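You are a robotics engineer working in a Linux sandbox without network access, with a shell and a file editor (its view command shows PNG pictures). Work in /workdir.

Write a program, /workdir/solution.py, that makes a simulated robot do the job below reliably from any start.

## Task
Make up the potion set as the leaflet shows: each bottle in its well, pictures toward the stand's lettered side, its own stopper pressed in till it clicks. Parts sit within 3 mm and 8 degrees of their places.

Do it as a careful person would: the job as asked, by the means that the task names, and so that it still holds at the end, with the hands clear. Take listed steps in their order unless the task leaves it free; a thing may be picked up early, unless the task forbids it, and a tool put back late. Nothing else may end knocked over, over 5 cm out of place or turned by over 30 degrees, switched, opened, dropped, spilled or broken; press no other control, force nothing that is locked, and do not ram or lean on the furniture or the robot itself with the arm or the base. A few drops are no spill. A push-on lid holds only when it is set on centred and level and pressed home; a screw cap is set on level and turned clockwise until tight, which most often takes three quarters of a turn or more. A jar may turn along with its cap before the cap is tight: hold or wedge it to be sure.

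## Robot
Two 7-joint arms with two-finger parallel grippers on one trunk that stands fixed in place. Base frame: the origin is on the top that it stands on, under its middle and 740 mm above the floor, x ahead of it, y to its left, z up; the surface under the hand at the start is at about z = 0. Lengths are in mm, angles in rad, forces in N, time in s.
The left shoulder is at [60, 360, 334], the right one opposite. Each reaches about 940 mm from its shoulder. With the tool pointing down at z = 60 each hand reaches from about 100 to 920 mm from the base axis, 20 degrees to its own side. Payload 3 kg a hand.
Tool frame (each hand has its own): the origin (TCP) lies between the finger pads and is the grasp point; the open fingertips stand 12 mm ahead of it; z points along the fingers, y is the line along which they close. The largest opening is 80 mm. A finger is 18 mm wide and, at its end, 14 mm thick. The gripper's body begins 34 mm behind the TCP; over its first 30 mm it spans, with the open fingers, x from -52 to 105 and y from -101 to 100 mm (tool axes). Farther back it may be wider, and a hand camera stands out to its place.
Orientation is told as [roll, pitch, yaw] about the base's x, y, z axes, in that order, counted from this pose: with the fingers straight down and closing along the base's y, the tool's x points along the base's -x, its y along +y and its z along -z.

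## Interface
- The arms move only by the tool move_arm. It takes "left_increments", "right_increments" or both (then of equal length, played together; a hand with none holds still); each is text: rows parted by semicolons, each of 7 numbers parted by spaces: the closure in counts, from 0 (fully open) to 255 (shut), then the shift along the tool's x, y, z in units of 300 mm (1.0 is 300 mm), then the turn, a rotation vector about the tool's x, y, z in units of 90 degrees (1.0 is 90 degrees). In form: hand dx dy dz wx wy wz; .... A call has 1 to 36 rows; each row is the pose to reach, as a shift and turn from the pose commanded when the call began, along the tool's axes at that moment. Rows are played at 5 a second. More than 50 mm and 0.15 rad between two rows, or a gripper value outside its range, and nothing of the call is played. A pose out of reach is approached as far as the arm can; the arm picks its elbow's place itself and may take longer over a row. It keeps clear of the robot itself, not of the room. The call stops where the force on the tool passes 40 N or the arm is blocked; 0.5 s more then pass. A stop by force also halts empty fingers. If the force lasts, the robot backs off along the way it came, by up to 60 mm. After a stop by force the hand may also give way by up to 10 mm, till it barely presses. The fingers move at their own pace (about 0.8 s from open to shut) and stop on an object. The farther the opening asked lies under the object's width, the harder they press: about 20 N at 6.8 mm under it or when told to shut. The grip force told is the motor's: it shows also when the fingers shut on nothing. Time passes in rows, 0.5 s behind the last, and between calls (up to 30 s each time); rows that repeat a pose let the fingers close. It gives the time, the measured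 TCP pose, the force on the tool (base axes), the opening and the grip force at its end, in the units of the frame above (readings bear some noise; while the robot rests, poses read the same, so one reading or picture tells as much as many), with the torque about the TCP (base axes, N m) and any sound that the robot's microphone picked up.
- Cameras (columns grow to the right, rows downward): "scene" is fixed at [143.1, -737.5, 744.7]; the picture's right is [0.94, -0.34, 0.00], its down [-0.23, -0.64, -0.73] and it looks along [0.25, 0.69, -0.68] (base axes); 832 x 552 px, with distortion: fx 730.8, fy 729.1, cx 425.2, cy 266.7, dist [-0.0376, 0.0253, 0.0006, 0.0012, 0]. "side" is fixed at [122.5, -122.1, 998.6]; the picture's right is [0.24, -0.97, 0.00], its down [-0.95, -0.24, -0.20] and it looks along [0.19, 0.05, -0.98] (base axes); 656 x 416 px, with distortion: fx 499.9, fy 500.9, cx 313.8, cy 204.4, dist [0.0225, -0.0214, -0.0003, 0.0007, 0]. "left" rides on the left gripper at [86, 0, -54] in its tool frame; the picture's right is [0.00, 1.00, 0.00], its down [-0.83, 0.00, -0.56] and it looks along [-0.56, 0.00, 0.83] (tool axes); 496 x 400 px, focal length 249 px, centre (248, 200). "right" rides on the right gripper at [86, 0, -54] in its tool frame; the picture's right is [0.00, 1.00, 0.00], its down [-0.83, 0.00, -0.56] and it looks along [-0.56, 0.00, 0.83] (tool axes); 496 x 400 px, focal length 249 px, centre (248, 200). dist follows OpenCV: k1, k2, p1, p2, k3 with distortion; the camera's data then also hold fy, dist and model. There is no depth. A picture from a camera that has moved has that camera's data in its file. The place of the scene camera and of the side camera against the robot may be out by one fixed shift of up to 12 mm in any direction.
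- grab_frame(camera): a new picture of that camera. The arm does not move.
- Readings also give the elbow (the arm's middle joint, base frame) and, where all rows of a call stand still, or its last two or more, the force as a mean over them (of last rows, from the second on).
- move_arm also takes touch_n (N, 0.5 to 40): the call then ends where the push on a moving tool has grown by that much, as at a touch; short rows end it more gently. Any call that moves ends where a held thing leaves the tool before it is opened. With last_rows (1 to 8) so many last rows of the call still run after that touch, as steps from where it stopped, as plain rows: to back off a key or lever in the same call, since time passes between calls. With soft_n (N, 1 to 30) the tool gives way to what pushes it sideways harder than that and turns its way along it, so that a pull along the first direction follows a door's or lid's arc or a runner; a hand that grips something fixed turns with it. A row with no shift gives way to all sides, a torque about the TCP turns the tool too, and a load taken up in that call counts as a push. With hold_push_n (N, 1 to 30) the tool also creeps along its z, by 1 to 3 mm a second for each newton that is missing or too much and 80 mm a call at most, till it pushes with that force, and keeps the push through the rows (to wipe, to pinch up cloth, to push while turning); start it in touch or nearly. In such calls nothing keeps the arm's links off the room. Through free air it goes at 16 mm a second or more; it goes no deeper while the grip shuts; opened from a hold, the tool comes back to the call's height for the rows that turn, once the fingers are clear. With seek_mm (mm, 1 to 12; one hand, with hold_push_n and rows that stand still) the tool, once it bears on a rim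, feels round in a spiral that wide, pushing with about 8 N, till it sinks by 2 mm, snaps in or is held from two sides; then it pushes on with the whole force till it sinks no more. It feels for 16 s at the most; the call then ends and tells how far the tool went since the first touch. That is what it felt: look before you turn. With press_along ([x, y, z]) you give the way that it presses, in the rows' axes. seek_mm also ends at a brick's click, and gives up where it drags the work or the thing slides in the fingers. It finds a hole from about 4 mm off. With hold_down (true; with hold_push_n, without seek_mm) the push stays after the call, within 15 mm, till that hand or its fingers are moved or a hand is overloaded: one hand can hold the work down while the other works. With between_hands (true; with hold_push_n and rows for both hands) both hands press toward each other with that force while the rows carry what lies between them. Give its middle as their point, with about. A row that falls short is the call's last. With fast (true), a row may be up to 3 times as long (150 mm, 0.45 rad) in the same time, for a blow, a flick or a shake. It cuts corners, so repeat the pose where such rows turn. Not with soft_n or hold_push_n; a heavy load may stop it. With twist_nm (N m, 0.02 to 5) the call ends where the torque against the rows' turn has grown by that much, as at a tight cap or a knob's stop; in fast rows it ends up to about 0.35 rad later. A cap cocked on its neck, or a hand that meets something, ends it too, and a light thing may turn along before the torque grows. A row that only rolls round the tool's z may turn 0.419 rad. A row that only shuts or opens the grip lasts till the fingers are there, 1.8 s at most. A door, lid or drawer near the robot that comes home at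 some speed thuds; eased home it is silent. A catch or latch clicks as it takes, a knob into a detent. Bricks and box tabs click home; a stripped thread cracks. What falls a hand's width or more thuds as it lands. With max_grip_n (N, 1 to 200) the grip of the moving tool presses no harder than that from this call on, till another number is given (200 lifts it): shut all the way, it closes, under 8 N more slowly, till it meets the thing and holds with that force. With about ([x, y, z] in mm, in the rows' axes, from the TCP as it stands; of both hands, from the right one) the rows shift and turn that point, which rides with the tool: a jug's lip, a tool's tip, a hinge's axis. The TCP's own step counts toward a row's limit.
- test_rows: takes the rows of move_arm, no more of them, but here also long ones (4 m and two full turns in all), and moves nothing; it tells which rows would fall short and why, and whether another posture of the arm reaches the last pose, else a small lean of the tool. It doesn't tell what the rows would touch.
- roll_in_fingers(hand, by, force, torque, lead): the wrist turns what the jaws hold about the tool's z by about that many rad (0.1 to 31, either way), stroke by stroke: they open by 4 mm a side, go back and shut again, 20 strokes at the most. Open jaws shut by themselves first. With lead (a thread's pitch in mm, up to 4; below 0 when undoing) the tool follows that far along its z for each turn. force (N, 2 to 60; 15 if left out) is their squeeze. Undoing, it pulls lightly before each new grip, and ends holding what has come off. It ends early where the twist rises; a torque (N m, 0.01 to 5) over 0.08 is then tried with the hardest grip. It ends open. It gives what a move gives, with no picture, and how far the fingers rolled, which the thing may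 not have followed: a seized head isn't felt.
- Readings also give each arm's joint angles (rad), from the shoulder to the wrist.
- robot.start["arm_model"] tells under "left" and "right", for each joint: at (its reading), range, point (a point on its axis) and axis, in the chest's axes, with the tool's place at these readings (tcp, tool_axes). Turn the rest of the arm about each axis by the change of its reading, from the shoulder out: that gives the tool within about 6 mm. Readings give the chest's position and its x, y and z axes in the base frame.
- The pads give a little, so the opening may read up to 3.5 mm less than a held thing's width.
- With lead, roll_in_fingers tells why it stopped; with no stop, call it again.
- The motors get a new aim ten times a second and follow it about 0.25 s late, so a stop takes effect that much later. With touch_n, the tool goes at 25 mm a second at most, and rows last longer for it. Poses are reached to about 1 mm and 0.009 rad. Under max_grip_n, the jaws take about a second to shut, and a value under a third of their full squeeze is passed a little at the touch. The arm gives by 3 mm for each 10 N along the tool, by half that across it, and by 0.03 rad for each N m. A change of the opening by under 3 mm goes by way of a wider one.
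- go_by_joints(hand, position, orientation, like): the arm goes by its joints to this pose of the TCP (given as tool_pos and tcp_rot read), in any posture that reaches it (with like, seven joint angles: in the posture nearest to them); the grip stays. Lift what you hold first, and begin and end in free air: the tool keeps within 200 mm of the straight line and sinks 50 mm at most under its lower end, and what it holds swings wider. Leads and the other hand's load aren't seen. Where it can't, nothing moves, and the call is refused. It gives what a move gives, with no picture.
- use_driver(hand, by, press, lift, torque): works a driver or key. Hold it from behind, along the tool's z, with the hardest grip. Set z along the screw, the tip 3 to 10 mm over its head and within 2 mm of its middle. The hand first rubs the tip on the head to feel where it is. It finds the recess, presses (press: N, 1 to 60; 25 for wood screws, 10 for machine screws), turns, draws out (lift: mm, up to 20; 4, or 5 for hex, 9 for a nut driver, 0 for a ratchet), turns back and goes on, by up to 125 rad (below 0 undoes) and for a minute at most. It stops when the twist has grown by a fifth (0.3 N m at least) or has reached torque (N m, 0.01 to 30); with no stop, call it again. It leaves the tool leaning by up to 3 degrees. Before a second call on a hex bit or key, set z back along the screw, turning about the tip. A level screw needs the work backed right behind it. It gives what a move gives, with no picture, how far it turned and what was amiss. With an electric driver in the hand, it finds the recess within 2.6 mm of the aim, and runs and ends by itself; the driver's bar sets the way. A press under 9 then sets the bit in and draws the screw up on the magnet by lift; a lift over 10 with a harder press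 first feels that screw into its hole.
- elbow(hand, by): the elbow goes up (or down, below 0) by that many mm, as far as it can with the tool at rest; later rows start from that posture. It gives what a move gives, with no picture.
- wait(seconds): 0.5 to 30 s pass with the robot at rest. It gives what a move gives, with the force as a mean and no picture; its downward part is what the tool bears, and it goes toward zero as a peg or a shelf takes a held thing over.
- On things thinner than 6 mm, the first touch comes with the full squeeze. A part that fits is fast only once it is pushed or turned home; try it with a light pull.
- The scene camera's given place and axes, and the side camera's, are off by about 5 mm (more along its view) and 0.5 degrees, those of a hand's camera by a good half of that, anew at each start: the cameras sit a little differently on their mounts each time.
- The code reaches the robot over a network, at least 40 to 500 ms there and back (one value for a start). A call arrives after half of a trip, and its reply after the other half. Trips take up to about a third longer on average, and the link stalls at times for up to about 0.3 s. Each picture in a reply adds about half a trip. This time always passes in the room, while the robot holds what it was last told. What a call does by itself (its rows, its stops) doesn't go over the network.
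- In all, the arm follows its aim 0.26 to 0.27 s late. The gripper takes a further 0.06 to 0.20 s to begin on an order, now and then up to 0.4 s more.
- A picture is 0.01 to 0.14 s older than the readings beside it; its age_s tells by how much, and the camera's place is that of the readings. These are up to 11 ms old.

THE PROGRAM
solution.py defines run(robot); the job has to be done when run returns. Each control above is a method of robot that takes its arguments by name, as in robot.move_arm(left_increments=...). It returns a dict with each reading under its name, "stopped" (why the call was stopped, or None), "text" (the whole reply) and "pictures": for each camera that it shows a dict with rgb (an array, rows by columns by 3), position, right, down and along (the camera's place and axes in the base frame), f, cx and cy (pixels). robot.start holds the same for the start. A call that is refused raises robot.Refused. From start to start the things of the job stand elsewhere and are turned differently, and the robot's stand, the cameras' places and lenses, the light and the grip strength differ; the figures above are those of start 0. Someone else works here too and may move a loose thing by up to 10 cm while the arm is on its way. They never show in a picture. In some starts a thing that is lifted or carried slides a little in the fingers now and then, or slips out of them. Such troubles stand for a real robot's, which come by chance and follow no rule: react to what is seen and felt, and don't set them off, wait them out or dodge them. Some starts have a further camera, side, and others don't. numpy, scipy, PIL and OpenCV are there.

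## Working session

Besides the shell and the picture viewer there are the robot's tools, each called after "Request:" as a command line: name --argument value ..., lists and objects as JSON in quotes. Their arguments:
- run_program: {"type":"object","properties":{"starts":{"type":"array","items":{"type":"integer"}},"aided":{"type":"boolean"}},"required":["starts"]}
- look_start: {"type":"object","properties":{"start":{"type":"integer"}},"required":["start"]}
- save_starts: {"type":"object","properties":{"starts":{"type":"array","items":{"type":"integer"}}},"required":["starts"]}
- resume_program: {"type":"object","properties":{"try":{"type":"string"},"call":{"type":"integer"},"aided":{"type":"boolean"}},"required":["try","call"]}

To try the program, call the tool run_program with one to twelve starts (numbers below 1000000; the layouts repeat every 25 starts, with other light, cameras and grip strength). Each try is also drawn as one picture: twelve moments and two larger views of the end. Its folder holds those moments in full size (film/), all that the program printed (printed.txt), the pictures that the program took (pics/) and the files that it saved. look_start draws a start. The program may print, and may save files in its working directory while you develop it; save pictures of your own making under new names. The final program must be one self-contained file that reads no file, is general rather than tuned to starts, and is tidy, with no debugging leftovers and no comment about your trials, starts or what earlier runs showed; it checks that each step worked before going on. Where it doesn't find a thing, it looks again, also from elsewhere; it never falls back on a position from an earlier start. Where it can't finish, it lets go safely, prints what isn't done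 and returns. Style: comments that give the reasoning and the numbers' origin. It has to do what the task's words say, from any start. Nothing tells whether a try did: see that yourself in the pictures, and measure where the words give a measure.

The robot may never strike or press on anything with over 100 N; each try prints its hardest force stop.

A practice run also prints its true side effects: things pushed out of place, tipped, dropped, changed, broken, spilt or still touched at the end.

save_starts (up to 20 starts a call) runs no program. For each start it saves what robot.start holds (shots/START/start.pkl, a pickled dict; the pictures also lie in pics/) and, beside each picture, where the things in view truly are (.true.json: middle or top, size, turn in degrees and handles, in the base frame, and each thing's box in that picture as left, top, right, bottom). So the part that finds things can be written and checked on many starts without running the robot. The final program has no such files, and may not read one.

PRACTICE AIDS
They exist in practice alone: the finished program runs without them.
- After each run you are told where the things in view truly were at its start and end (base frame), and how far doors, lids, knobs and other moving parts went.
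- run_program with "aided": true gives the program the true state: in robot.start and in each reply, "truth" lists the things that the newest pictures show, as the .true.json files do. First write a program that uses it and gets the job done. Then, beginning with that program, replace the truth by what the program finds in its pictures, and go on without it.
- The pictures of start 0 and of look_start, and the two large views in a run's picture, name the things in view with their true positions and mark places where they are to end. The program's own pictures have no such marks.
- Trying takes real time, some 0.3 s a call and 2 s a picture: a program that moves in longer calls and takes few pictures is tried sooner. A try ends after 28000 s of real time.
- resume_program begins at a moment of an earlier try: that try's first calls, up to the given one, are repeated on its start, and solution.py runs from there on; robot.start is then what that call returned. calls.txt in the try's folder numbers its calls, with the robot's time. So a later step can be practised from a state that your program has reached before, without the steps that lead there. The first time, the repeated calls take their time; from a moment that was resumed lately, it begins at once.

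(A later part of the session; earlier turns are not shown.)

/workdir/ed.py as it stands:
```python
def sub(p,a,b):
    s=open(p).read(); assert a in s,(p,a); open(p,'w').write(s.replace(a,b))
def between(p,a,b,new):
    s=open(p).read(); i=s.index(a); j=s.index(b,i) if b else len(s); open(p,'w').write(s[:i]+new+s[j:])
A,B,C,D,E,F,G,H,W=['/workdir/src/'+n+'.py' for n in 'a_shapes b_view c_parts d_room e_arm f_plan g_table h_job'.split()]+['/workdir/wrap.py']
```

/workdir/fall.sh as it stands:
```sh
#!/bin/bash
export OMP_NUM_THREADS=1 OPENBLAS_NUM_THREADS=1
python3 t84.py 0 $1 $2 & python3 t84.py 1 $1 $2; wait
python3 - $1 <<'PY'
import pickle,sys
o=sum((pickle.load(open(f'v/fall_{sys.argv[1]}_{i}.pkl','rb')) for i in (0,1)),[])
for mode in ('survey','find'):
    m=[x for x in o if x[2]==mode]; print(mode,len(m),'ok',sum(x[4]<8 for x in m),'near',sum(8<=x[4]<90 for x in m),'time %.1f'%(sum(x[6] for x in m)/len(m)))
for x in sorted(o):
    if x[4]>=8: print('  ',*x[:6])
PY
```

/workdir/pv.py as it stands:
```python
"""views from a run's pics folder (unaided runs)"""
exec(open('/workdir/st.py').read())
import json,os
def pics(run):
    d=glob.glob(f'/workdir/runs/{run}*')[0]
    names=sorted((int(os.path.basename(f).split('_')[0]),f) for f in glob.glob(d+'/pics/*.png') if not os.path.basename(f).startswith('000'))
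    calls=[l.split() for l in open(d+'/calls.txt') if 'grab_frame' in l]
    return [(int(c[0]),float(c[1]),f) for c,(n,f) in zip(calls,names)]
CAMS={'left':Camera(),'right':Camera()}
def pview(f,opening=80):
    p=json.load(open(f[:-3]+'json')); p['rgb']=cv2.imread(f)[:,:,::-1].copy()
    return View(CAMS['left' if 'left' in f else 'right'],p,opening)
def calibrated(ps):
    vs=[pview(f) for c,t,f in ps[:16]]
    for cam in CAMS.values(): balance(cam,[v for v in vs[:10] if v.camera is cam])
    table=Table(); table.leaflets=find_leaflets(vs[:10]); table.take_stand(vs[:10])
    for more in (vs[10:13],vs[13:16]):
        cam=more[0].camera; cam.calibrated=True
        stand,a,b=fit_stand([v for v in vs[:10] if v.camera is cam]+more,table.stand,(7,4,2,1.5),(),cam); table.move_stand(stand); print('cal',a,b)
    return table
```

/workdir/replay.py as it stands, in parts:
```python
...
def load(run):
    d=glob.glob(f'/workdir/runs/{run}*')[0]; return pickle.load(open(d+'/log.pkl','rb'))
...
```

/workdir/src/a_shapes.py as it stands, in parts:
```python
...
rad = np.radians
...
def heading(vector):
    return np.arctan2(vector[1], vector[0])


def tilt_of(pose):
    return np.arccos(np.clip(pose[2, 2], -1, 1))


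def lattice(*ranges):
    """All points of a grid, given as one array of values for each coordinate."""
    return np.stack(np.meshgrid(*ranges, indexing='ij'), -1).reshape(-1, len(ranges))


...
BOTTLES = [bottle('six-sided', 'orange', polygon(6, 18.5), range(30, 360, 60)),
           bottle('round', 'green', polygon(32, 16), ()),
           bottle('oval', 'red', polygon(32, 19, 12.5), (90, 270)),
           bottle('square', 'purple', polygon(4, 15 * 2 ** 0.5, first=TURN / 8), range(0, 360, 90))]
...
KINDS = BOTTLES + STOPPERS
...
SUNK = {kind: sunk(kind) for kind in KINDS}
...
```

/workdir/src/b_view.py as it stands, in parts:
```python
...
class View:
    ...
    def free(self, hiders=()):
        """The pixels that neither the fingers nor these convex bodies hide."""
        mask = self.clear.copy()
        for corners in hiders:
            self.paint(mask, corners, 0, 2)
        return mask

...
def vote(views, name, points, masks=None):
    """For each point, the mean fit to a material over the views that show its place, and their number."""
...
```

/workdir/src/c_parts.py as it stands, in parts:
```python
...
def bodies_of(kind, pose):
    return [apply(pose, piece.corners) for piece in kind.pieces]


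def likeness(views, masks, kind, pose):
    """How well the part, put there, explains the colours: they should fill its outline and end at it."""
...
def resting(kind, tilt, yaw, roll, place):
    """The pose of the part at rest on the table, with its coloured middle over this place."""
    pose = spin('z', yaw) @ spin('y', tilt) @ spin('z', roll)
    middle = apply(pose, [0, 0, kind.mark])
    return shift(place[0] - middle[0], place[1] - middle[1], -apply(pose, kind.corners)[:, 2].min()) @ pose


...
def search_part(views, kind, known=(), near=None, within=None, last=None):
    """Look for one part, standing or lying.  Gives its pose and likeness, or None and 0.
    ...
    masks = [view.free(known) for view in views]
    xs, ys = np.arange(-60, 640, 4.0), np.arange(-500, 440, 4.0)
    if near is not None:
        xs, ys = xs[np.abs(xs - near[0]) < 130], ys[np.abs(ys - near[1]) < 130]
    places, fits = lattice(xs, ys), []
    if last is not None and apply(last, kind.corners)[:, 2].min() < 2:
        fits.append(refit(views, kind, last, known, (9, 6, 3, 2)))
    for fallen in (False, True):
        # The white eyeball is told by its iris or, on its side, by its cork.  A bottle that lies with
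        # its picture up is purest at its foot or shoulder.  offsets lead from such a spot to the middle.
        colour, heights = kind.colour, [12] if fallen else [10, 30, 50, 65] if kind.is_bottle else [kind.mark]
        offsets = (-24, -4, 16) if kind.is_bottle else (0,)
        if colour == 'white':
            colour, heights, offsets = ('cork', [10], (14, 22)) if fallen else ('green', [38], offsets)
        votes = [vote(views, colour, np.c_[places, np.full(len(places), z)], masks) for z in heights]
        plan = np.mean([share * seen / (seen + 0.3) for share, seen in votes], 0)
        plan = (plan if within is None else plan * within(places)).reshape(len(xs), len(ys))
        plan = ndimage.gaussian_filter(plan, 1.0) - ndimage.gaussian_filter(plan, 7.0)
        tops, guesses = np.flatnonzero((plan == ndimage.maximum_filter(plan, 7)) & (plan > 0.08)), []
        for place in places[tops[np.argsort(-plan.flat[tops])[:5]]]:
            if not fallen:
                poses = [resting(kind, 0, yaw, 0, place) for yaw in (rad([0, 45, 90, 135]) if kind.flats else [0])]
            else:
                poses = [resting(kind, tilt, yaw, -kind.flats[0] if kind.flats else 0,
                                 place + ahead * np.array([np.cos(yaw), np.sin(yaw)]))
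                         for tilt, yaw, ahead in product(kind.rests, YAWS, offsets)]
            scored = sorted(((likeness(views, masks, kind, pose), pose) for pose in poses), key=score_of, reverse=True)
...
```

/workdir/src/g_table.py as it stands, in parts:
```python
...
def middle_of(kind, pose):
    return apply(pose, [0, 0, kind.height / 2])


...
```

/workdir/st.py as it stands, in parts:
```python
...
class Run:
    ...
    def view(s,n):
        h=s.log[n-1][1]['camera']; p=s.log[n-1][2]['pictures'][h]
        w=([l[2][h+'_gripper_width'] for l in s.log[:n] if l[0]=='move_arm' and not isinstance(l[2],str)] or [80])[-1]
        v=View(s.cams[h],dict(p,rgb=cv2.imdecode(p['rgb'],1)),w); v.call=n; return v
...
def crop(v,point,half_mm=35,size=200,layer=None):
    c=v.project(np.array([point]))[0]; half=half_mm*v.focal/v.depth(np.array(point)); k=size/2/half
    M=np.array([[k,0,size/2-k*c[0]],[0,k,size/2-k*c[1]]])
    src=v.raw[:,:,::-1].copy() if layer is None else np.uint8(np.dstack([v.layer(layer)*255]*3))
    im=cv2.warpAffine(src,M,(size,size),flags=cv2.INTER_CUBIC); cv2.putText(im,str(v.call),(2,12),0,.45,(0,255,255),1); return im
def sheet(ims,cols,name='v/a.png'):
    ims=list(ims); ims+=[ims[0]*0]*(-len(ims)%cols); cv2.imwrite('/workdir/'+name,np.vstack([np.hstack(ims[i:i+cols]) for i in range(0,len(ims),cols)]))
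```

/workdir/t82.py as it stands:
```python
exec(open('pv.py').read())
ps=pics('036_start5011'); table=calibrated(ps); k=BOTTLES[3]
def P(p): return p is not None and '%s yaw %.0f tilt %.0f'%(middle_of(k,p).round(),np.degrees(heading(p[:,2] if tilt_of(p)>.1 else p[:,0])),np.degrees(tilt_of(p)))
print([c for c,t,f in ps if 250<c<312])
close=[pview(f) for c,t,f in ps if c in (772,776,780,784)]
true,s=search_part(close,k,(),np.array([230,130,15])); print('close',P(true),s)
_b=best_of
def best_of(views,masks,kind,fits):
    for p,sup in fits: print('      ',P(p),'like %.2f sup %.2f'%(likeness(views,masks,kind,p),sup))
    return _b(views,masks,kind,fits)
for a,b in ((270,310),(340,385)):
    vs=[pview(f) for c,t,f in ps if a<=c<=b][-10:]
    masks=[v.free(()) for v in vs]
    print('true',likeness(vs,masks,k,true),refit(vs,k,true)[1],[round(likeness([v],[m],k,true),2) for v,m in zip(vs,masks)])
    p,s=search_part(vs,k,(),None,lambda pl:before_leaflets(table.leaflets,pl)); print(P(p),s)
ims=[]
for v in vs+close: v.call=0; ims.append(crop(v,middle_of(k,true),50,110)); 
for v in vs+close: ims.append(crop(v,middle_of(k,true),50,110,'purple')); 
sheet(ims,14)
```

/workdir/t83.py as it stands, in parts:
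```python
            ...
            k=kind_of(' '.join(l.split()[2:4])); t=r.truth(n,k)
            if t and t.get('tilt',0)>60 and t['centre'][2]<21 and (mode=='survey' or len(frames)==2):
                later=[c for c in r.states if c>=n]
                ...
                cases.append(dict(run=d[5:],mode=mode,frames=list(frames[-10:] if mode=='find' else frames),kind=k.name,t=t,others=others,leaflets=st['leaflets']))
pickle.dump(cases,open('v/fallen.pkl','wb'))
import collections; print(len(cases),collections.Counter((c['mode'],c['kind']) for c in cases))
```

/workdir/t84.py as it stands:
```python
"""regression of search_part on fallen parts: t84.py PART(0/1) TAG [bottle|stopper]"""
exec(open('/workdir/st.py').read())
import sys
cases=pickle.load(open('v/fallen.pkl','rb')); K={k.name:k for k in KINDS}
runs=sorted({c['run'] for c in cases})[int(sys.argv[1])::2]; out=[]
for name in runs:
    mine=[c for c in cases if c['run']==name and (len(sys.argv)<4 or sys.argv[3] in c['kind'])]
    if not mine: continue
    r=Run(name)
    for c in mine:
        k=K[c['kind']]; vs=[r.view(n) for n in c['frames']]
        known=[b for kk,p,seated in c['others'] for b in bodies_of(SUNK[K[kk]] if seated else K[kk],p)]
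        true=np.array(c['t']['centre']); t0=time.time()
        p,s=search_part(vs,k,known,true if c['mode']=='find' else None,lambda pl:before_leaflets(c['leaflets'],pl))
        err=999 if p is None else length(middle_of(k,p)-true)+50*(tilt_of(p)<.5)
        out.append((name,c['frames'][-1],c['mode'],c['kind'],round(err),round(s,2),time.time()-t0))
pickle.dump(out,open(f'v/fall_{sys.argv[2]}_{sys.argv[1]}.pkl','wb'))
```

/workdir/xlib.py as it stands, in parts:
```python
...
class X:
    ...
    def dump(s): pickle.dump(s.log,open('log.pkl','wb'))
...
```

View /workdir/v/a.png

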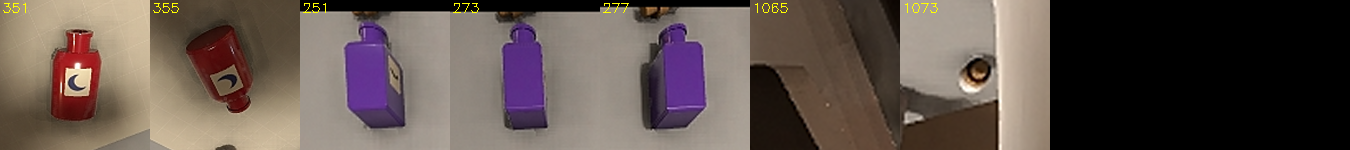

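```bash
cd /workdir && cat > t86.py <<'EOF'
exec(open('/workdir/st.py').read())
cases=pickle.load(open('v/fallen.pkl','rb')); K={k.name:k for k in KINDS}
name,n='034_start4020',355
c=[c for c in cases if c['run']==name and c['frames'][-1]==n][0]; r=Run(name); k=K[c['kind']]
vs=[r.view(n) for n in c['frames']]; true=np.array(c['t']['centre'])
known=[b for kk,p,seated in c['others'] for b in bodies_of(SUNK[K[kk]] if seated else K[kk],p)]
def P(p): return p is not None and '%s yaw %.0f tilt %.0f'%(middle_of(k,p).round(),np.degrees(heading(p[:,2] if tilt_of(p)>.1 else p[:,0])),np.degrees(tilt_of(p)))
_b=best_of; _c=climb
def best_of(views,masks,kind,fits):
    for p,sup in fits: print('      ',P(p),'like %.2f sup %.2f'%(likeness(views,masks,kind,p),sup))
    return _b(views,masks,kind,fits)
def climb(views,masks,kind,pose,f):
    q=_c(views,masks,kind,pose,f); print('  climb',P(pose),'%.2f'%likeness(views,masks,kind,pose),P(q),'%.2f'%likeness(views,masks,kind,q)); return q
p,s=search_part(vs,k,known,true); print(P(p),s)
masks=[v.free(known) for v in vs]
for yaw in (154,-26):
    q=resting(k,k.rests[0],rad(yaw),-k.flats[0],true[:2]-10*np.array([np.cos(rad(yaw)),np.sin(rad(yaw))])); print(P(q),likeness(vs,masks,k,q))
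sheet([crop(v,true,60,200) for v in vs]+[crop(v,true,60,200,'red') for v in vs],4)
EOF
python3 t86.py
```

```text
       [ 543. -106.   35.] yaw 123 tilt 0 like 0.25 sup 0.18
       [ 545. -107.   35.] yaw -37 tilt 0 like 0.22 sup 0.10
       [442. -69.  35.] yaw 15 tilt 0 like 0.35 sup 0.30
       [412. -47.  35.] yaw 9 tilt 0 like 0.09 sup 0.15
  climb [433. -77.  13.] yaw -150 tilt 90 0.30 [439. -73.  13.] yaw -139 tilt 90 0.32
  climb [444. -71.  13.] yaw 30 tilt 90 0.30 [452. -55.  13.] yaw 59 tilt 90 0.33
  climb [442. -68.  13.] yaw 0 tilt 90 0.26 [439. -69.  13.] yaw 11 tilt 90 0.30
  climb [451. -67.  13.] yaw -150 tilt 90 0.26 [441. -72.  13.] yaw -127 tilt 90 0.32
       [ 543. -106.   35.] yaw 123 tilt 0 like 0.25 sup 0.18
       [ 545. -107.   35.] yaw -37 tilt 0 like 0.22 sup 0.10
       [442. -69.  35.] yaw 15 tilt 0 like 0.35 sup 0.30
       [412. -47.  35.] yaw 9 tilt 0 like 0.09 sup 0.15
       [435. -83.  12.] yaw -119 tilt 90 like 0.30 sup 0.25
       [451. -52.  13.] yaw 64 tilt 89 like 0.33 sup 0.31
       [437. -70.  12.] yaw 17 tilt 90 like 0.30 sup 0.18
       [444. -66.  12.] yaw -117 tilt 90 like 0.32 sup 0.22
[442. -69.  35.] yaw 15 tilt 0 0.2506153739307905
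[425. -58.  13.] yaw 154 tilt 90 0.6567899007376308
[425. -58.  13.] yaw -26 tilt 90 0.3361919449281576
```

View /workdir/v/a.png

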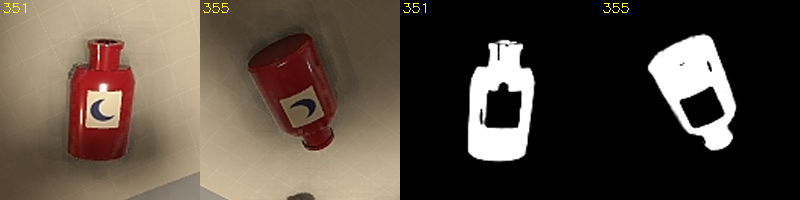

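```bash
cd /workdir && python3 - <<'EOF'
import re
s=open('t83.py').read()
s=s.replace("(mode=='survey' or len(frames)==2)","(mode=='survey' or len(frames)==2 or (k.is_bottle and len(frames)<=4))")
s=s.replace("pickle.dump(cases","""more=[]
for c in cases:
    f=c['frames']
    if 'bottle' in c['kind']:
        if c['mode']=='find' and len(f)>2: more+=[dict(c,frames=[a,f[-1]]) for a in f[:-1]]
        if c['mode']=='survey': more+=[dict(c,frames=f[:5]),dict(c,frames=f[5:]),dict(c,frames=f[::2]),dict(c,frames=f[1::2])]
cases+=more
pickle.dump(cases""")
open('t83.py','w').write(s)
EOF
python3 t83.py | cut -c1-60; ./fall.sh new bottle
```

```text
431 Counter({('find', 'six-sided bottle'): 96, ('find', 'ova
survey 65 ok 59 near 4 time 1.6
find 200 ok 197 near 3 time 0.9
   024_start111 254 survey oval bottle 8 0.35
   024_start111 258 survey oval bottle 8 0.46
   024_start111 274 find oval bottle 9 0.47
   030_start1006 145 survey six-sided bottle 18 0.42
   034_start4020 187 survey oval bottle 306 0.14
   034_start4020 209 survey oval bottle 16 0.39
   034_start4020 304 survey oval bottle 330 0.16
   034_start4020 320 find oval bottle 17 0.36
   034_start4020 355 find oval bottle 80 0.25
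```

```bash
cd /workdir && cp src/c_parts.py v/c_offsets.py && python3 - <<'EOF'
exec(open('ed.py').read())
sub(C,"""        # The white eyeball is told by its iris or, on its side, by its cork.  A bottle that lies with
        # its picture up is purest at its foot or shoulder.  offsets lead from such a spot to the middle.
        colour, heights = kind.colour, [12] if fallen else [10, 30, 50, 65] if kind.is_bottle else [kind.mark]
        offsets = (-24, -4, 16) if kind.is_bottle else (0,)
""","""        # The white eyeball is told by its iris or, on its side, by its cork; offsets lead on to the middle.
        colour, heights = kind.colour, [12] if fallen else [10, 30, 50, 65] if kind.is_bottle else [kind.mark]
        offsets = (-12, 4) if kind.is_bottle else (0,)
""")
sub(C,"""        plan = ndimage.gaussian_filter(plan, 1.0) - ndimage.gaussian_filter(plan, 7.0)
""","""        if fallen and kind.is_bottle:  # if its picture is on top, that leaves a hole some 20 mm wide in its colour
            plan = ndimage.gaussian_filter(ndimage.grey_closing(plan, 7), 2.5)
        plan = ndimage.gaussian_filter(plan, 1.0) - ndimage.gaussian_filter(plan, 7.0)
""")
EOF
./fall.sh close bottle; python3 t82.py 2>&1 | grep -v "^   " | tail -5 | cut -c1-80
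```

```text
survey 65 ok 62 near 1 time 1.3
find 200 ok 197 near 3 time 0.7
   024_start111 258 survey oval bottle 8 0.45
   024_start111 270 find oval bottle 8 0.41
   024_start111 274 find oval bottle 9 0.47
   032_start3010 411 find six-sided bottle 17 0.41
   034_start4020 187 survey oval bottle 306 0.14
   034_start4020 304 survey oval bottle 330 0.16
close [265. 109.  35.] yaw 12 tilt 0 0.23976617083930074
true 0.30991646188780864 0.26227291843382183 [np.float64(0.31), np.float64(0.23)
[386. 361.  16.] yaw 2 tilt 90 0.2807101759717787
true 0.3315334019595559 0.24749614907175033 [np.float64(0.34), np.float64(0.2), 
[386. 361.  15.] yaw 0 tilt 90 0.2591902313776741
```

```bash
cd /workdir && cat > t87.py <<'EOF'
exec(open('pv.py').read())
ps=pics('036_start5011'); table=calibrated(ps); k=BOTTLES[3]
def P(p): return p is not None and '%s yaw %.0f tilt %.0f'%(middle_of(k,p).round(),np.degrees(heading(p[:,2] if tilt_of(p)>.1 else p[:,0])),np.degrees(tilt_of(p)))
_c=climb
def climb(views,masks,kind,pose,f):
    q=_c(views,masks,kind,pose,f); print('  climb',P(pose),'%.2f'%likeness(views,masks,kind,pose),P(q),'%.2f'%likeness(views,masks,kind,q)); return q
ims=[]
for vs in ([pview(f) for c,t,f in ps if c in (772,776,780,784)],[pview(f) for c,t,f in ps if 265<=c<=310]):
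    xs,ys=np.arange(160,330,4.),np.arange(20,190,4.); pl=lattice(xs,ys)
    for z in (12,22):
        sh,se=vote(vs,'purple',np.c_[pl,np.full(len(pl),z)]); plan=(sh*se/(se+.3)).reshape(len(xs),-1)
        c=ndimage.gaussian_filter(ndimage.grey_closing(plan,7),2.5)
        for im in (plan,c): ims.append(cv2.resize(np.uint8(np.dstack([im*255]*3)),None,fx=4,fy=4,interpolation=0))
    search_part(vs,k,(),np.array([240,105,0]))
sheet(ims,8)
EOF
python3 t87.py
```

```text
cal 862 862
cal 657 657
  climb [252. 119.  15.] yaw 150 tilt 90 0.30 [252. 120.  15.] yaw 144 tilt 90 0.30
  climb [264.  98.  15.] yaw -90 tilt 90 0.30 [264. 101.  15.] yaw -84 tilt 90 0.31
  climb [263. 114.  15.] yaw -60 tilt 90 0.30 [263. 110.  15.] yaw -71 tilt 90 0.30
  climb [264.  98.  15.] yaw -90 tilt 90 0.26 [264.  94.  15.] yaw -90 tilt 90 0.27
  climb [264. 110.  15.] yaw 90 tilt 90 0.26 [262. 117.  15.] yaw 96 tilt 90 0.27
  climb [242. 104.  15.] yaw 0 tilt 90 0.25 [246. 105.  15.] yaw 17 tilt 90 0.37
  climb [264. 126.  15.] yaw 90 tilt 90 0.25 [264. 109.  15.] yaw 90 tilt 90 0.26
```

View /workdir/v/a.png

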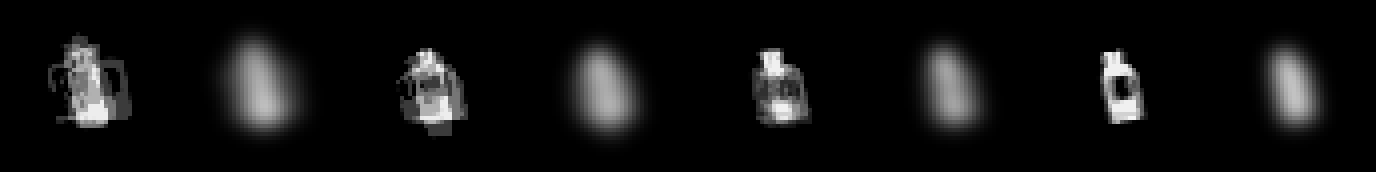

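```bash
cd /workdir; md5sum solution.py final_v1.py; ls; wc -l src/*; cat fall.sh; cat t82.py
```

```text
0de0d8d32d7e5969fb4c392c3566187c  solution.py
0de0d8d32d7e5969fb4c392c3566187c  final_v1.py
build.sh
dev.py
e1.py
ed.py
exp1.py
exp2.py
exp3.py
fall.sh
final_v1.py
geo.py
inhand.sh
mont.py
moved.py
p.py
pics
plotall.py
prof.py
pv.py
replay.py
resume.txt
runs
shots
solution.py
src
src_bak17
src_bak21
src_bak24
src_bak25
src_bak26
src_bak32
st.py
start0
states
t1.py
t10.py
t11.py
t12.py
t13.py
t14.py
t15.py
t16.py
t17.py
t18.py
t19.py
t2.py
t20.py
t21.py
t22.py
t23.py
t24.py
t25.py
t26.py
t27.py
t28.py
t29.py
t3.py
t30.py
t31.py
t32.py
t33.py
t34.py
t35.py
t36.py
t4.py
t40.py
t41.py
t42.py
t43.py
t44.py
t45.py
t46.py
t47.py
t48.py
t49.py
t5.py
t50.py
t51.py
t52.py
t53.py
t54.py
t55.py
t56.py
t57.py
t58.py
t59.py
t6.py
t60.py
t61.py
t62.py
t63.py
t64.py
t65.py
t66.py
t67.py
t68.py
t69.py
t7.py
t70.py
t71.py
t72.py
t73.py
t74.py
t75.py
t76.py
t77.py
t78.py
t79.py
t8.py
t80.py
t81.py
t82.py
t83.py
t84.py
t85.py
t86.py
t87.py
t9.py
t_col.py
t_stand.py
tests.pkl
tr.sh
v
v_log.py
wrap.py
xlib.py
xlib2.py
   194 src/a_shapes.py
   263 src/b_view.py
   344 src/c_parts.py
    91 src/d_room.py
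   267 src/e_arm.py
   179 src/f_plan.py
   170 src/g_table.py
   129 src/g_zchoose.py
   536 src/h_job.py
  2173 total
#!/bin/bash
export OMP_NUM_THREADS=1 OPENBLAS_NUM_THREADS=1
python3 t84.py 0 $1 $2 & python3 t84.py 1 $1 $2; wait
python3 - $1 <<'PY'
import pickle,sys
o=sum((pickle.load(open(f'v/fall_{sys.argv[1]}_{i}.pkl','rb')) for i in (0,1)),[])
for mode in ('survey','find'):
    m=[x for x in o if x[2]==mode]; print(mode,len(m),'ok',sum(x[4]<8 for x in m),'near',sum(8<=x[4]<90 for x in m),'time %.1f'%(sum(x[6] for x in m)/len(m)))
for x in sorted(o):
    if x[4]>=8: print('  ',*x[:6])
PY
exec(open('pv.py').read())
ps=pics('036_start5011'); table=calibrated(ps); k=BOTTLES[3]
def P(p): return p is not None and '%s yaw %.0f tilt %.0f'%(middle_of(k,p).round(),np.degrees(heading(p[:,2] if tilt_of(p)>.1 else p[:,0])),np.degrees(tilt_of(p)))
print([c for c,t,f in ps if 250<c<312])
close=[pview(f) for c,t,f in ps if c in (772,776,780,784)]
true,s=search_part(close,k,(),np.array([230,130,15])); print('close',P(true),s)
_b=best_of
def best_of(views,masks,kind,fits):
    for p,sup in fits: print('      ',P(p),'like %.2f sup %.2f'%(likeness(views,masks,kind,p),sup))
    return _b(views,masks,kind,fits)
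for a,b in ((270,310),(340,385)):
    vs=[pview(f) for c,t,f in ps if a<=c<=b][-10:]
    masks=[v.free(()) for v in vs]
    print('true',likeness(vs,masks,k,true),refit(vs,k,true)[1],[round(likeness([v],[m],k,true),2) for v,m in zip(vs,masks)])
    p,s=search_part(vs,k,(),None,lambda pl:before_leaflets(table.leaflets,pl)); print(P(p),s)
ims=[]
for v in vs+close: v.call=0; ims.append(crop(v,middle_of(k,true),50,110)); 
for v in vs+close: ims.append(crop(v,middle_of(k,true),50,110,'purple')); 
sheet(ims,14)
```

```bash
cd /workdir; cat src/c_parts.py
```

```text
# ----------------------------------------------------------------- the parts

def layered(view, kind, pose):
    """The part's pieces from front to back, each with the corners of its outline."""
    eye = apply(inverse(pose), view.pose[:3, 3])[2]
    for piece in sorted(kind.pieces, key=lambda p: max(p.profile[0][0] - eye, eye - p.profile[-1][0])):
        pixels = view.project(apply(pose, piece.corners))
        hull = cv2.convexHull(pixels.astype(np.float32), returnPoints=False)[:, 0]
        yield piece, piece.corners[hull], pixels[hull]


def outline(view, kind, pose):
    """Points of the part on the edges that this view shows, their outward direction and their colour."""
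    shapes = []
    for piece, corners, pixels in layered(view, kind, pose):
        sides = np.roll(pixels, -1, 0) - pixels
        shapes.append((piece, corners, pixels, length(sides), unit(np.c_[sides[:, 1], -sides[:, 0]])))
    points, normals, colours = [], [], []
    for i, (piece, corners, pixels, sides, outward) in enumerate(shapes):
        ends = np.r_[0, np.cumsum(sides)]
        marks = np.arange(1, ends[-1], max(2, ends[-1] / 150))
        side = np.searchsorted(ends, marks) - 1
        share = ((marks - ends[side]) / sides[side])[:, None]
        on_edge = corners[side] * (1 - share) + np.roll(corners, -1, 0)[side] * share
        places = view.project(apply(pose, on_edge))
        keep = np.ones(len(marks), bool)
        for j, (other, _, others, _, out) in enumerate(shapes):
            if j < i or (j > i and other.colour == piece.colour):
                keep &= ((places[:, None] - others) * out).sum(2).max(1) > 1.5
        points.append(on_edge[keep])
        normals.append(outward[side[keep]])
        colours += [piece.colour] * keep.sum()
    return np.vstack(points), np.vstack(normals), np.array(colours)


def find_edges(view, mask, kind, pose, reach):
    """Look for the part's edges within reach (mm) of its outline.

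    An edge is a step in the picture where the piece's own colour ends.  Gives
    points of the part, the edges' places and directions, and a weight from 0 to 1.
    """
    points, normals, colours = outline(view, kind, pose)
    pixels = view.project(apply(pose, points))
    span = max(2.0, reach * view.focal / max(view.depth(apply(pose, points)).mean(), 30))
    shown = np.all([sample(mask, pixels + k * normals) > 0.9 for k in (-2, 0, 2)], 0)
    points, normals, colours, pixels = points[shown], normals[shown], colours[shown], pixels[shown]
    steps = np.arange(-np.ceil(span) - 3, np.ceil(span) + 3.1, 0.5)
    places = pixels[:, None] + steps[:, None] * normals[:, None]
    rgb = sample(view.layer('rgb'), places)
    own = np.zeros(places.shape[:2])
    for colour in set(colours):
        own[colours == colour] = sample(view.layer(colour), places[colours == colour])
    inside = np.max([own[:, k:k - 12] for k in (0, 2, 4)], 0)
    outside = (own[:, 10:-2] + own[:, 12:]) / 2
    step = length(rgb[:, 8:-4] - rgb[:, 4:-8]) / (length(rgb[:, 6:-6]) + 0.3) ** 0.5
    prior = np.exp(-0.3 * (steps[6:-6] / span) ** 2) * sample(mask, places[:, 6:-6])
    # White has no hue to tell it from the table, so there the step itself counts for more.
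    agreement = np.clip(inside - 0.7 * outside, 0, 1) + np.where(colours == 'white', 0.5, 0.1)[:, None]
    at, _ = peak(step * agreement * prior)
    rows, near = np.arange(len(at)), np.round(at).astype(int)
    weight = ramp(step[rows, near], 0.02, 0.12) * np.clip(agreement[rows, near], 0, 1)
    # The colour only chooses the step.  Its place is where the light, which is
    # about the square of a pixel's value, changes fastest: blur leaves that in place.
    change = length(rgb[:, 8:-4] ** 2 - rgb[:, 4:-8] ** 2)
    at, _ = peak(change * (np.abs(np.arange(step.shape[1]) - near[:, None]) <= 3))
    return points, pixels + (steps[6] + at / 2)[:, None] * normals, normals, weight


def fit_part(views, kind, prior, slack, about=None, reaches=(5, 2.5, 1, 1), hiders=(), held=False):
    """Fit a part's pose to its edges; gives the pose and the share of its outline that agrees.

    slack tells how far the pose may stray from the prior along and round the
    axes of `about` (the part's own, if none).  A held part is given in the tool frame.
    """
    about = prior if about is None else about
    slack = np.array(slack, float)
    masks = [view.free(in_front(view, hiders, (view.tool @ prior if held else prior)[:3, 3])) for view in views]
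    x, support = np.zeros(6), 0.0

    def posed(x, view=None):
        pose = about @ nudge(x * slack) @ inverse(about) @ prior
        return view.tool @ pose if held and view else pose

    for reach in reaches:
        edges = [(view, *find_edges(view, mask, kind, posed(x, view), reach)) for view, mask in zip(views, masks)
                 if view.shows(apply(posed(x, view), kind.corners), 12)]
        weight = np.concatenate([np.zeros(0)] + [edge[4] for edge in edges])
        if weight.sum() < 6:
            return posed(x), 0.0

        def misses(x, edges=edges):
            return np.concatenate([((view.project(apply(posed(x, view), points)) - found) * normals).sum(1)
                                   for view, points, found, normals, _ in edges])

        gaps = misses(x)
        slopes = np.array([(misses(x + 0.01 * e) - gaps) / 0.01 for e in np.eye(6)]).T
        change = np.zeros(6)
        for tolerance in np.geomspace(max(reach, 1), max(reach / 4, 0.5), 6):
            # Neighbouring edge points err alike, so each counts as if it were good to 1.5 pixels only.
            w = weight / (1 + ((gaps + slopes @ change) / tolerance) ** 2) ** 1.5 / 1.5 ** 2
            change = -np.linalg.solve(slopes.T * w @ slopes + np.eye(6), slopes.T * w @ gaps + x)
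        x = x + change
        support = np.mean(np.minimum(2 * weight, 1) * (np.abs(gaps + slopes @ change) < 1))
    return posed(x), support


def in_front(view, bodies, point):
    """Those convex bodies that lie nearer to the camera than the point."""
    eye = view.pose[:3, 3]
    return [body for body in bodies if length(body.mean(0)[:2] - eye[:2]) < length(point[:2] - eye[:2]) + 5]


def bodies_of(kind, pose):
    return [apply(pose, piece.corners) for piece in kind.pieces]


def likeness(views, masks, kind, pose):
    """How well the part, put there, explains the colours: they should fill its outline and end at it."""
    tally = {piece.colour: np.zeros(2) for piece in kind.pieces}
    spill = weight = 0.0
    for view, mask in zip(views, masks):
        corners = apply(pose, kind.corners)
        if view.depth(corners).min() < 30:
            continue
        pixels = view.project(corners)
        low = np.maximum(pixels.min(0).astype(int) - 6, 0)
        high = np.minimum(pixels.max(0).astype(int) + 8, mask.shape[::-1])
        if np.any(high - low < 8):
            continue
        window = np.s_[low[1]:high[1], low[0]:high[0]]
        drawn = np.zeros(mask[window].shape, np.uint8)
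        pieces = list(layered(view, kind, pose))[::-1]
        for number, (_, _, hull) in enumerate(pieces, 1):
            cv2.fillConvexPoly(drawn, np.round((hull - low) * 8).astype(np.int32), number, shift=3)
        shown = mask[window] > 0
        inside = (drawn > 0) & shown
        border = (cv2.dilate(drawn, np.ones((11, 11), np.uint8)) > 0) & (drawn == 0) & shown
        if inside.sum() > 20 and border.any():
            share = inside.sum() / np.count_nonzero(drawn)
            for number, (piece, _, _) in enumerate(pieces, 1):
                fits = view.layer(piece.colour.replace('white', 'whitish'))[window][(drawn == number) & shown]
                tally[piece.colour] += share / inside.sum() * np.array([fits.sum(), fits.size])
            spill += share * sum(view.layer(colour)[window][border].mean() for colour in kind.signs)
            weight += share
    if weight == 0:
        return 0.0
    # Each colour has to be there: a small piece such as the iris counts for more than its area.
    filled, area = np.array([row for row in tally.values() if row[1] > 0]).T
    filled = np.exp(np.average(np.log(filled / area + 0.05), weights=area ** 0.5)) - 0.05
    return (filled * weight - 1.3 * spill) / (weight + 0.2)


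def resting(kind, tilt, yaw, roll, place):
    """The pose of the part at rest on the table, with its coloured middle over this place."""
    pose = spin('z', yaw) @ spin('y', tilt) @ spin('z', roll)
    middle = apply(pose, [0, 0, kind.mark])
    return shift(place[0] - middle[0], place[1] - middle[1], -apply(pose, kind.corners)[:, 2].min()) @ pose


def refit(views, kind, pose, hiders=(), reaches=(5, 2.5, 1, 1)):
    """Fit a part that rests somewhere.

    It can slide and turn, in a well only by its play.  A fallen one may also
    be propped up or rolled over, but one picture can't tell that.
    """
    if tilt_of(pose) < 1e-3:
        play = 1 if kind in SUNK.values() else 8
        slack = (play, play, 1e-3, 1e-6, 1e-6, 0.035 * play if kind.turns else 1e-6)
        return fit_part(views, kind, pose, slack, None, reaches, hiders)
    middle = apply(pose, [0, 0, kind.mark])
    if len(views) > 1:
        ahead, slack = pose[:3, 2], (6, 6, 1, 0.1 if kind.flats else 1e-6, 0.04, 0.2)
    else:
        # From less than 30 degrees above, an error of 1 mm in the part's height would pass for 2 mm of distance.
        ahead = unit(middle - views[0].pose[:3, 3])
        slack = (6, 6, 1e-3, 1e-6, 1e-6, 0.2) if ahead[2] < -0.5 else (1e-3, 6, 1, 1e-6, 1e-6, 0.2)
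    return fit_part(views, kind, pose, slack, shift(*middle) @ spin('z', heading(ahead)), reaches, hiders)


def climb(views, masks, kind, pose, freedoms):
    """Shift and turn a rough guess, in ever smaller steps, for as long as its likeness grows.

    freedoms are among along, across, up, roll, pitch and yaw (0 to 5).
    """
    best = likeness(views, masks, kind, pose)
    for step in kind.height * np.array([0.2, 0.1, 0.05]):
        for _ in range(3):
            before = best
            for freedom in freedoms:
                about = frame(origin=apply(pose, [0, 0, kind.mark])) @ spin('z', heading(pose[:, 2]))
                six = np.eye(6)[freedom] * (step if freedom < 3 else 2 * step / kind.height)
                tries = [about @ nudge(sign * six) @ inverse(about) @ pose for sign in (-1, 1)]
                best, pose = max([(best, pose)] + [(likeness(views, masks, kind, p), p) for p in tries], key=score_of)
            if best == before:
                break
    return pose


def search_part(views, kind, known=(), near=None, within=None, last=None):
    """Look for one part, standing or lying.  Gives its pose and likeness, or None and 0.

    known are the convex bodies of parts already found, whose pixels are spoken for; within
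    tells for an array of places whether the part can be there; last is where it was seen before.
    """
    masks = [view.free(known) for view in views]
    xs, ys = np.arange(-60, 640, 4.0), np.arange(-500, 440, 4.0)
    if near is not None:
        xs, ys = xs[np.abs(xs - near[0]) < 130], ys[np.abs(ys - near[1]) < 130]
    places, fits = lattice(xs, ys), []
    if last is not None and apply(last, kind.corners)[:, 2].min() < 2:
        fits.append(refit(views, kind, last, known, (9, 6, 3, 2)))
    for fallen in (False, True):
        # The white eyeball is told by its iris or, on its side, by its cork; offsets lead on to the middle.
        colour, heights = kind.colour, [12] if fallen else [10, 30, 50, 65] if kind.is_bottle else [kind.mark]
        offsets = (-12, 4) if kind.is_bottle else (0,)
        if colour == 'white':
            colour, heights, offsets = ('cork', [10], (14, 22)) if fallen else ('green', [38], offsets)
        votes = [vote(views, colour, np.c_[places, np.full(len(places), z)], masks) for z in heights]
        plan = np.mean([share * seen / (seen + 0.3) for share, seen in votes], 0)
        plan = (plan if within is None else plan * within(places)).reshape(len(xs), len(ys))
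        if fallen and kind.is_bottle:  # if its picture is on top, that leaves a hole some 20 mm wide in its colour
            plan = ndimage.gaussian_filter(ndimage.grey_closing(plan, 7), 2.5)
        plan = ndimage.gaussian_filter(plan, 1.0) - ndimage.gaussian_filter(plan, 7.0)
        tops, guesses = np.flatnonzero((plan == ndimage.maximum_filter(plan, 7)) & (plan > 0.08)), []
        for place in places[tops[np.argsort(-plan.flat[tops])[:5]]]:
            if not fallen:
                poses = [resting(kind, 0, yaw, 0, place) for yaw in (rad([0, 45, 90, 135]) if kind.flats else [0])]
            else:
                poses = [resting(kind, tilt, yaw, -kind.flats[0] if kind.flats else 0,
                                 place + ahead * np.array([np.cos(yaw), np.sin(yaw)]))
                         for tilt, yaw, ahead in product(kind.rests, YAWS, offsets)]
            scored = sorted(((likeness(views, masks, kind, pose), pose) for pose in poses), key=score_of, reverse=True)
            guesses += scored[:3 if fallen else 2]
        for _, pose in sorted(guesses, key=score_of, reverse=True)[:4]:
            # The middle of a lying part's colour is ill defined, so that guess is too rough for its edges.
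            pose = climb(views, masks, kind, pose, (0, 1, 5)) if fallen else pose
            fits.append(refit(views, kind, pose, known, (9, 6, 3, 2)))
        pose, score = best_of(views, masks, kind, fits)
        if score > 0.55 and len(views) > 4:  # so many pictures agree this well with the true pose only
            break
    return pose, score


def best_of(views, masks, kind, fits):
    """Of some fitted poses, each with its support, the one that the colours bear out best, and its score."""
    scored = [(pose, likeness(views, masks, kind, pose) * (0.6 + 0.4 * support)) for pose, support in fits]
    return max(scored + [(None, 0.0)], key=lambda pair: pair[1])


def search_propped(views, kind, known, near):
    """Look for a part at any height and slant: it may have dropped onto the stand, into a well or against the rack.

    This takes close pictures from several sides.  Gives its pose and likeness, or None and 0.
    """
    masks = [view.free(known) for view in views]
    ranges = [near[0] + np.arange(-110, 111, 5), near[1] + np.arange(-110, 111, 5), np.arange(0, 111, 5)]
    points, guesses = lattice(*ranges), []
    slants = [np.eye(4)] + [spin('z', yaw) @ spin('y', tilt) @ spin('z', -kind.flats[0] if kind.flats else 0)
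                            for tilt in rad([30, 60, 90, 120, 150]) for yaw in YAWS]
    head = ('green', 38) if kind.colour == 'white' else (kind.colour, kind.mark)
    for colour, height in [head] + [('cork', 13)] * (not kind.is_bottle):
        share, seen = vote(views, colour, points, masks)
        space = (share * seen / (seen + 1)).reshape([len(values) for values in ranges])
        space = ndimage.gaussian_filter(space, 1.3) - ndimage.gaussian_filter(space, 5.0)
        tops = np.flatnonzero((space == ndimage.maximum_filter(space, 5)) & (space > 0.08))
        for point in points[tops[np.argsort(-space.flat[tops])[:3]]]:
            poses = [shift(*point) @ slant @ shift(0, 0, -height) for slant in slants]
            scored = sorted(((likeness(views, masks, kind, pose), pose) for pose in poses), key=score_of, reverse=True)
            guesses += scored[:3]
    fits = []
    for _, start in sorted(guesses, key=score_of, reverse=True)[:4]:
        start = climb(views, masks, kind, start, (0, 1, 2, 4, 5))
        for roll in rad([0, 45, 90, 135] if kind.flats else [0]):
            pose = start @ spin('z', roll)
            pose, support = fit_part(views, kind, pose, (10, 10, 10, 0.3, 0.3, 0.3 if kind.turns else 1e-6),
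                                     pose @ shift(0, 0, kind.mark), (10, 7, 4, 2, 1), known)
            if tilt_of(pose) < 0.1:  # then it stands on something level
                foot = apply(pose, [0, 0, kind.mark]) - kind.mark * UP
                pose = shift(*foot) @ spin('z', heading(pose[:, 0]))
            # Nothing sinks into the table, a bottle does not come to rest on its neck, and one picture has no depth.
            possible = apply(pose, kind.corners)[:, 2].min() > -2 and not (kind.is_bottle and tilt_of(pose) > rad(130))
            if possible and vote(views, kind.colour, apply(pose, [[0, 0, kind.mark]]), masks)[1][0] > 1:
                fits.append((pose, support))
    return best_of(views, masks, kind, fits)


def search_well(views, kind, known, well):
    """Look for a bottle in its own well, which hides its foot: seated, or jammed at a slant.

    Gives its pose and likeness.
    """
    shape = SUNK[kind]
    fits = [refit(views, shape, well, known)]
    for yaw in YAWS[::3]:
        start = well @ shift(0, 0, WELL_DEPTH) @ spin('z', yaw) @ spin('y', 0.3) @ spin('z', -yaw) @ shift(0, 0, -8)
        pose, support = fit_part(views, shape, start, (3, 3, 3, 0.15, 0.15, 1e-6), hiders=known)
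        if tilt_of(pose) > 0.15:
            fits.append((pose, support - 0.3))  # with more freedom a fit always gets a little better
    return best_of(views, [view.free(known) for view in views], shape, fits)


def label_evidence(views, kind, pose, hiders=()):
    """For each turn of the bottle about its axis that leaves its shape as it is: is the picture on -y then?

    Gives the turns, the evidence (above 0 for, below 0 against) and how well that side was seen.
    The label is cream, 17 mm wide (20 on the oval) and reaches from 21.5 to 44 mm.
    """
    turns = np.array(kind.flats) + TURN / 4 if kind.flats else np.arange(0, TURN, rad(1))
    front = kind.pieces[0].section[kind.pieces[0].section[:, 1] < 1e-6]
    front = front[np.argsort(front[:, 0])]
    edge = 10 if kind.colour == 'red' else 8.5
    label = lattice(np.linspace(2, 2 * edge - 2, 7) - edge, np.linspace(24, 41.5, 6))
    around = lattice(np.linspace(-6, 6, 5), [12, 17, 47])
    if not kind.flats:  # the round one can be turned anyhow, so the label's sides are needed too
        label = np.vstack([label] + 2 * [lattice([-edge + 0.6, edge - 0.6], np.linspace(24, 41.5, 6))])
        around = np.vstack([around] + [lattice([-edge - k, edge + k], np.linspace(24, 41.5, 6)) for k in (0.6, 1.5, 3)])
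    x, z = np.vstack([label, around]).T
    patch = np.c_[x, np.interp(x, *front.T), z]
    poses = np.array([pose @ spin('z', turn) for turn in turns])
    points = apply_each(poses, patch)
    evidence, seen = np.zeros(len(turns)), np.zeros(len(turns))
    for view in views:
        middle = points[:, :len(label)].mean(1)
        depth = view.depth(middle)
        if depth.min() < 30:
            continue
        pixels = view.project(points)
        shown = sample(view.free(in_front(view, hiders, pose[:3, 3])), pixels) > 0.9
        facing = -(unit(view.pose[:3, 3] - middle) * poses[:, :3, 1]).sum(1)
        # Gloss thins the bottle's colour out but keeps its hue, which the label has not.
        own = sample(view.layer('tint ' + kind.colour), pixels)
        if kind.colour == 'orange':
            # Cream is only 10 degrees yellower than orange, so there the hue is compared with the bottle's own.
            hue = hue_step(HUES['orange'][0], sample(view.layer('hue'), pixels))
            bare = (shown & (facing > 0.25)[:, None] & (own > 0.5))[:, len(label):]
            own = own * ramp(hue - (np.median(hue[:, len(label):][bare]) if bare.any() else 0), 7, 3)
        on, off = ((own * shown)[:, part].sum(1) / np.maximum(shown[:, part].sum(1), 1)
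                   for part in (np.s_[:len(label)], np.s_[len(label):]))
        weight = ramp(facing, 0.25, 0.6) * ramp(shown.mean(1), 0.5, 0.9) * ramp(depth, 600, 200) * ramp(off, 0.2, 0.6)
        evidence += weight * (1 - 2 * np.minimum(on / np.maximum(off, 0.05), 1))
        seen += weight
    return turns, evidence, seen
```

```bash
cd /workdir; cat ed.py | head -30; cp src/c_parts.py v/c_closing.py
python3 - <<'E'
exec(open('ed.py').read())
sub(C,"""        colour, heights = kind.colour, [12] if fallen else [10, 30, 50, 65] if kind.is_bottle else [kind.mark]
        offsets = (-12, 4) if kind.is_bottle else (0,)
""","""        colour, heights, offsets = kind.colour, [12 if fallen else kind.mark], (0,)
        if kind.is_bottle:
            heights, offsets = [22] if fallen else [10, 30, 50, 65], (-24, -4, 16)
""")
E
./build.sh; cat build.sh; (time ./fall.sh comb bottle) 2>&1 | tail -20; python3 t82.py | grep -v "^   "
```

```text
def sub(p,a,b):
    s=open(p).read(); assert a in s,(p,a); open(p,'w').write(s.replace(a,b))
def between(p,a,b,new):
    s=open(p).read(); i=s.index(a); j=s.index(b,i) if b else len(s); open(p,'w').write(s[:i]+new+s[j:])
A,B,C,D,E,F,G,H,W=['/workdir/src/'+n+'.py' for n in 'a_shapes b_view c_parts d_room e_arm f_plan g_table h_job'.split()]+['/workdir/wrap.py']
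2279 solution.py
#!/bin/bash
cd /workdir; cat src/[a-z]_*.py > solution.py; [ "$1" = final ] || cat wrap.py >> solution.py; python3 -c "import ast;ast.parse(open('solution.py').read())" && wc -l solution.py
survey 65 ok 60 near 3 time 1.8
find 200 ok 192 near 8 time 1.0
   024_start111 254 survey oval bottle 8 0.35
   024_start111 258 survey oval bottle 8 0.47
   024_start111 274 find oval bottle 9 0.47
   030_start1006 165 find six-sided bottle 17 0.41
   032_start3010 462 find six-sided bottle 17 0.38
   032_start3010 517 find six-sided bottle 17 0.38
   033_start4007 388 find oval bottle 16 0.52
   034_start4020 187 survey oval bottle 306 0.14
   034_start4020 209 survey oval bottle 15 0.35
   034_start4020 304 survey oval bottle 330 0.16
   034_start4020 320 find oval bottle 8 0.3
   034_start4020 359 find oval bottle 27 0.24
   034_start4020 444 find oval bottle 16 0.24

real	4m10.301s
user	5m16.579s
sys	0m4.935s
cal 862 862
cal 657 657
[251, 253, 255, 257, 260, 268, 272, 276, 280, 284, 294, 298, 302, 306, 310]
close [244. 105.  15.] yaw -170 tilt 90 0.6066345207347008
true 0.5079245529168723 0.7392845214056917 [np.float64(0.41), np.float64(0.45), np.float64(0.44), 0.0, np.float64(0.33), np.float64(0.15), np.float64(0.54), np.float64(0.52), np.float64(0.53)]
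[392. 380.  15.] yaw 88 tilt 91 0.3361384594950565
true 0.5337668930346835 0.755851935441737 [np.float64(0.45), np.float64(0.22), np.float64(0.53), np.float64(0.5), np.float64(0.53), 0.0, np.float64(0.43), np.float64(0.45), np.float64(0.45), 0.0]
[244. 105.  15.] yaw -170 tilt 90 0.4853984255869807
```

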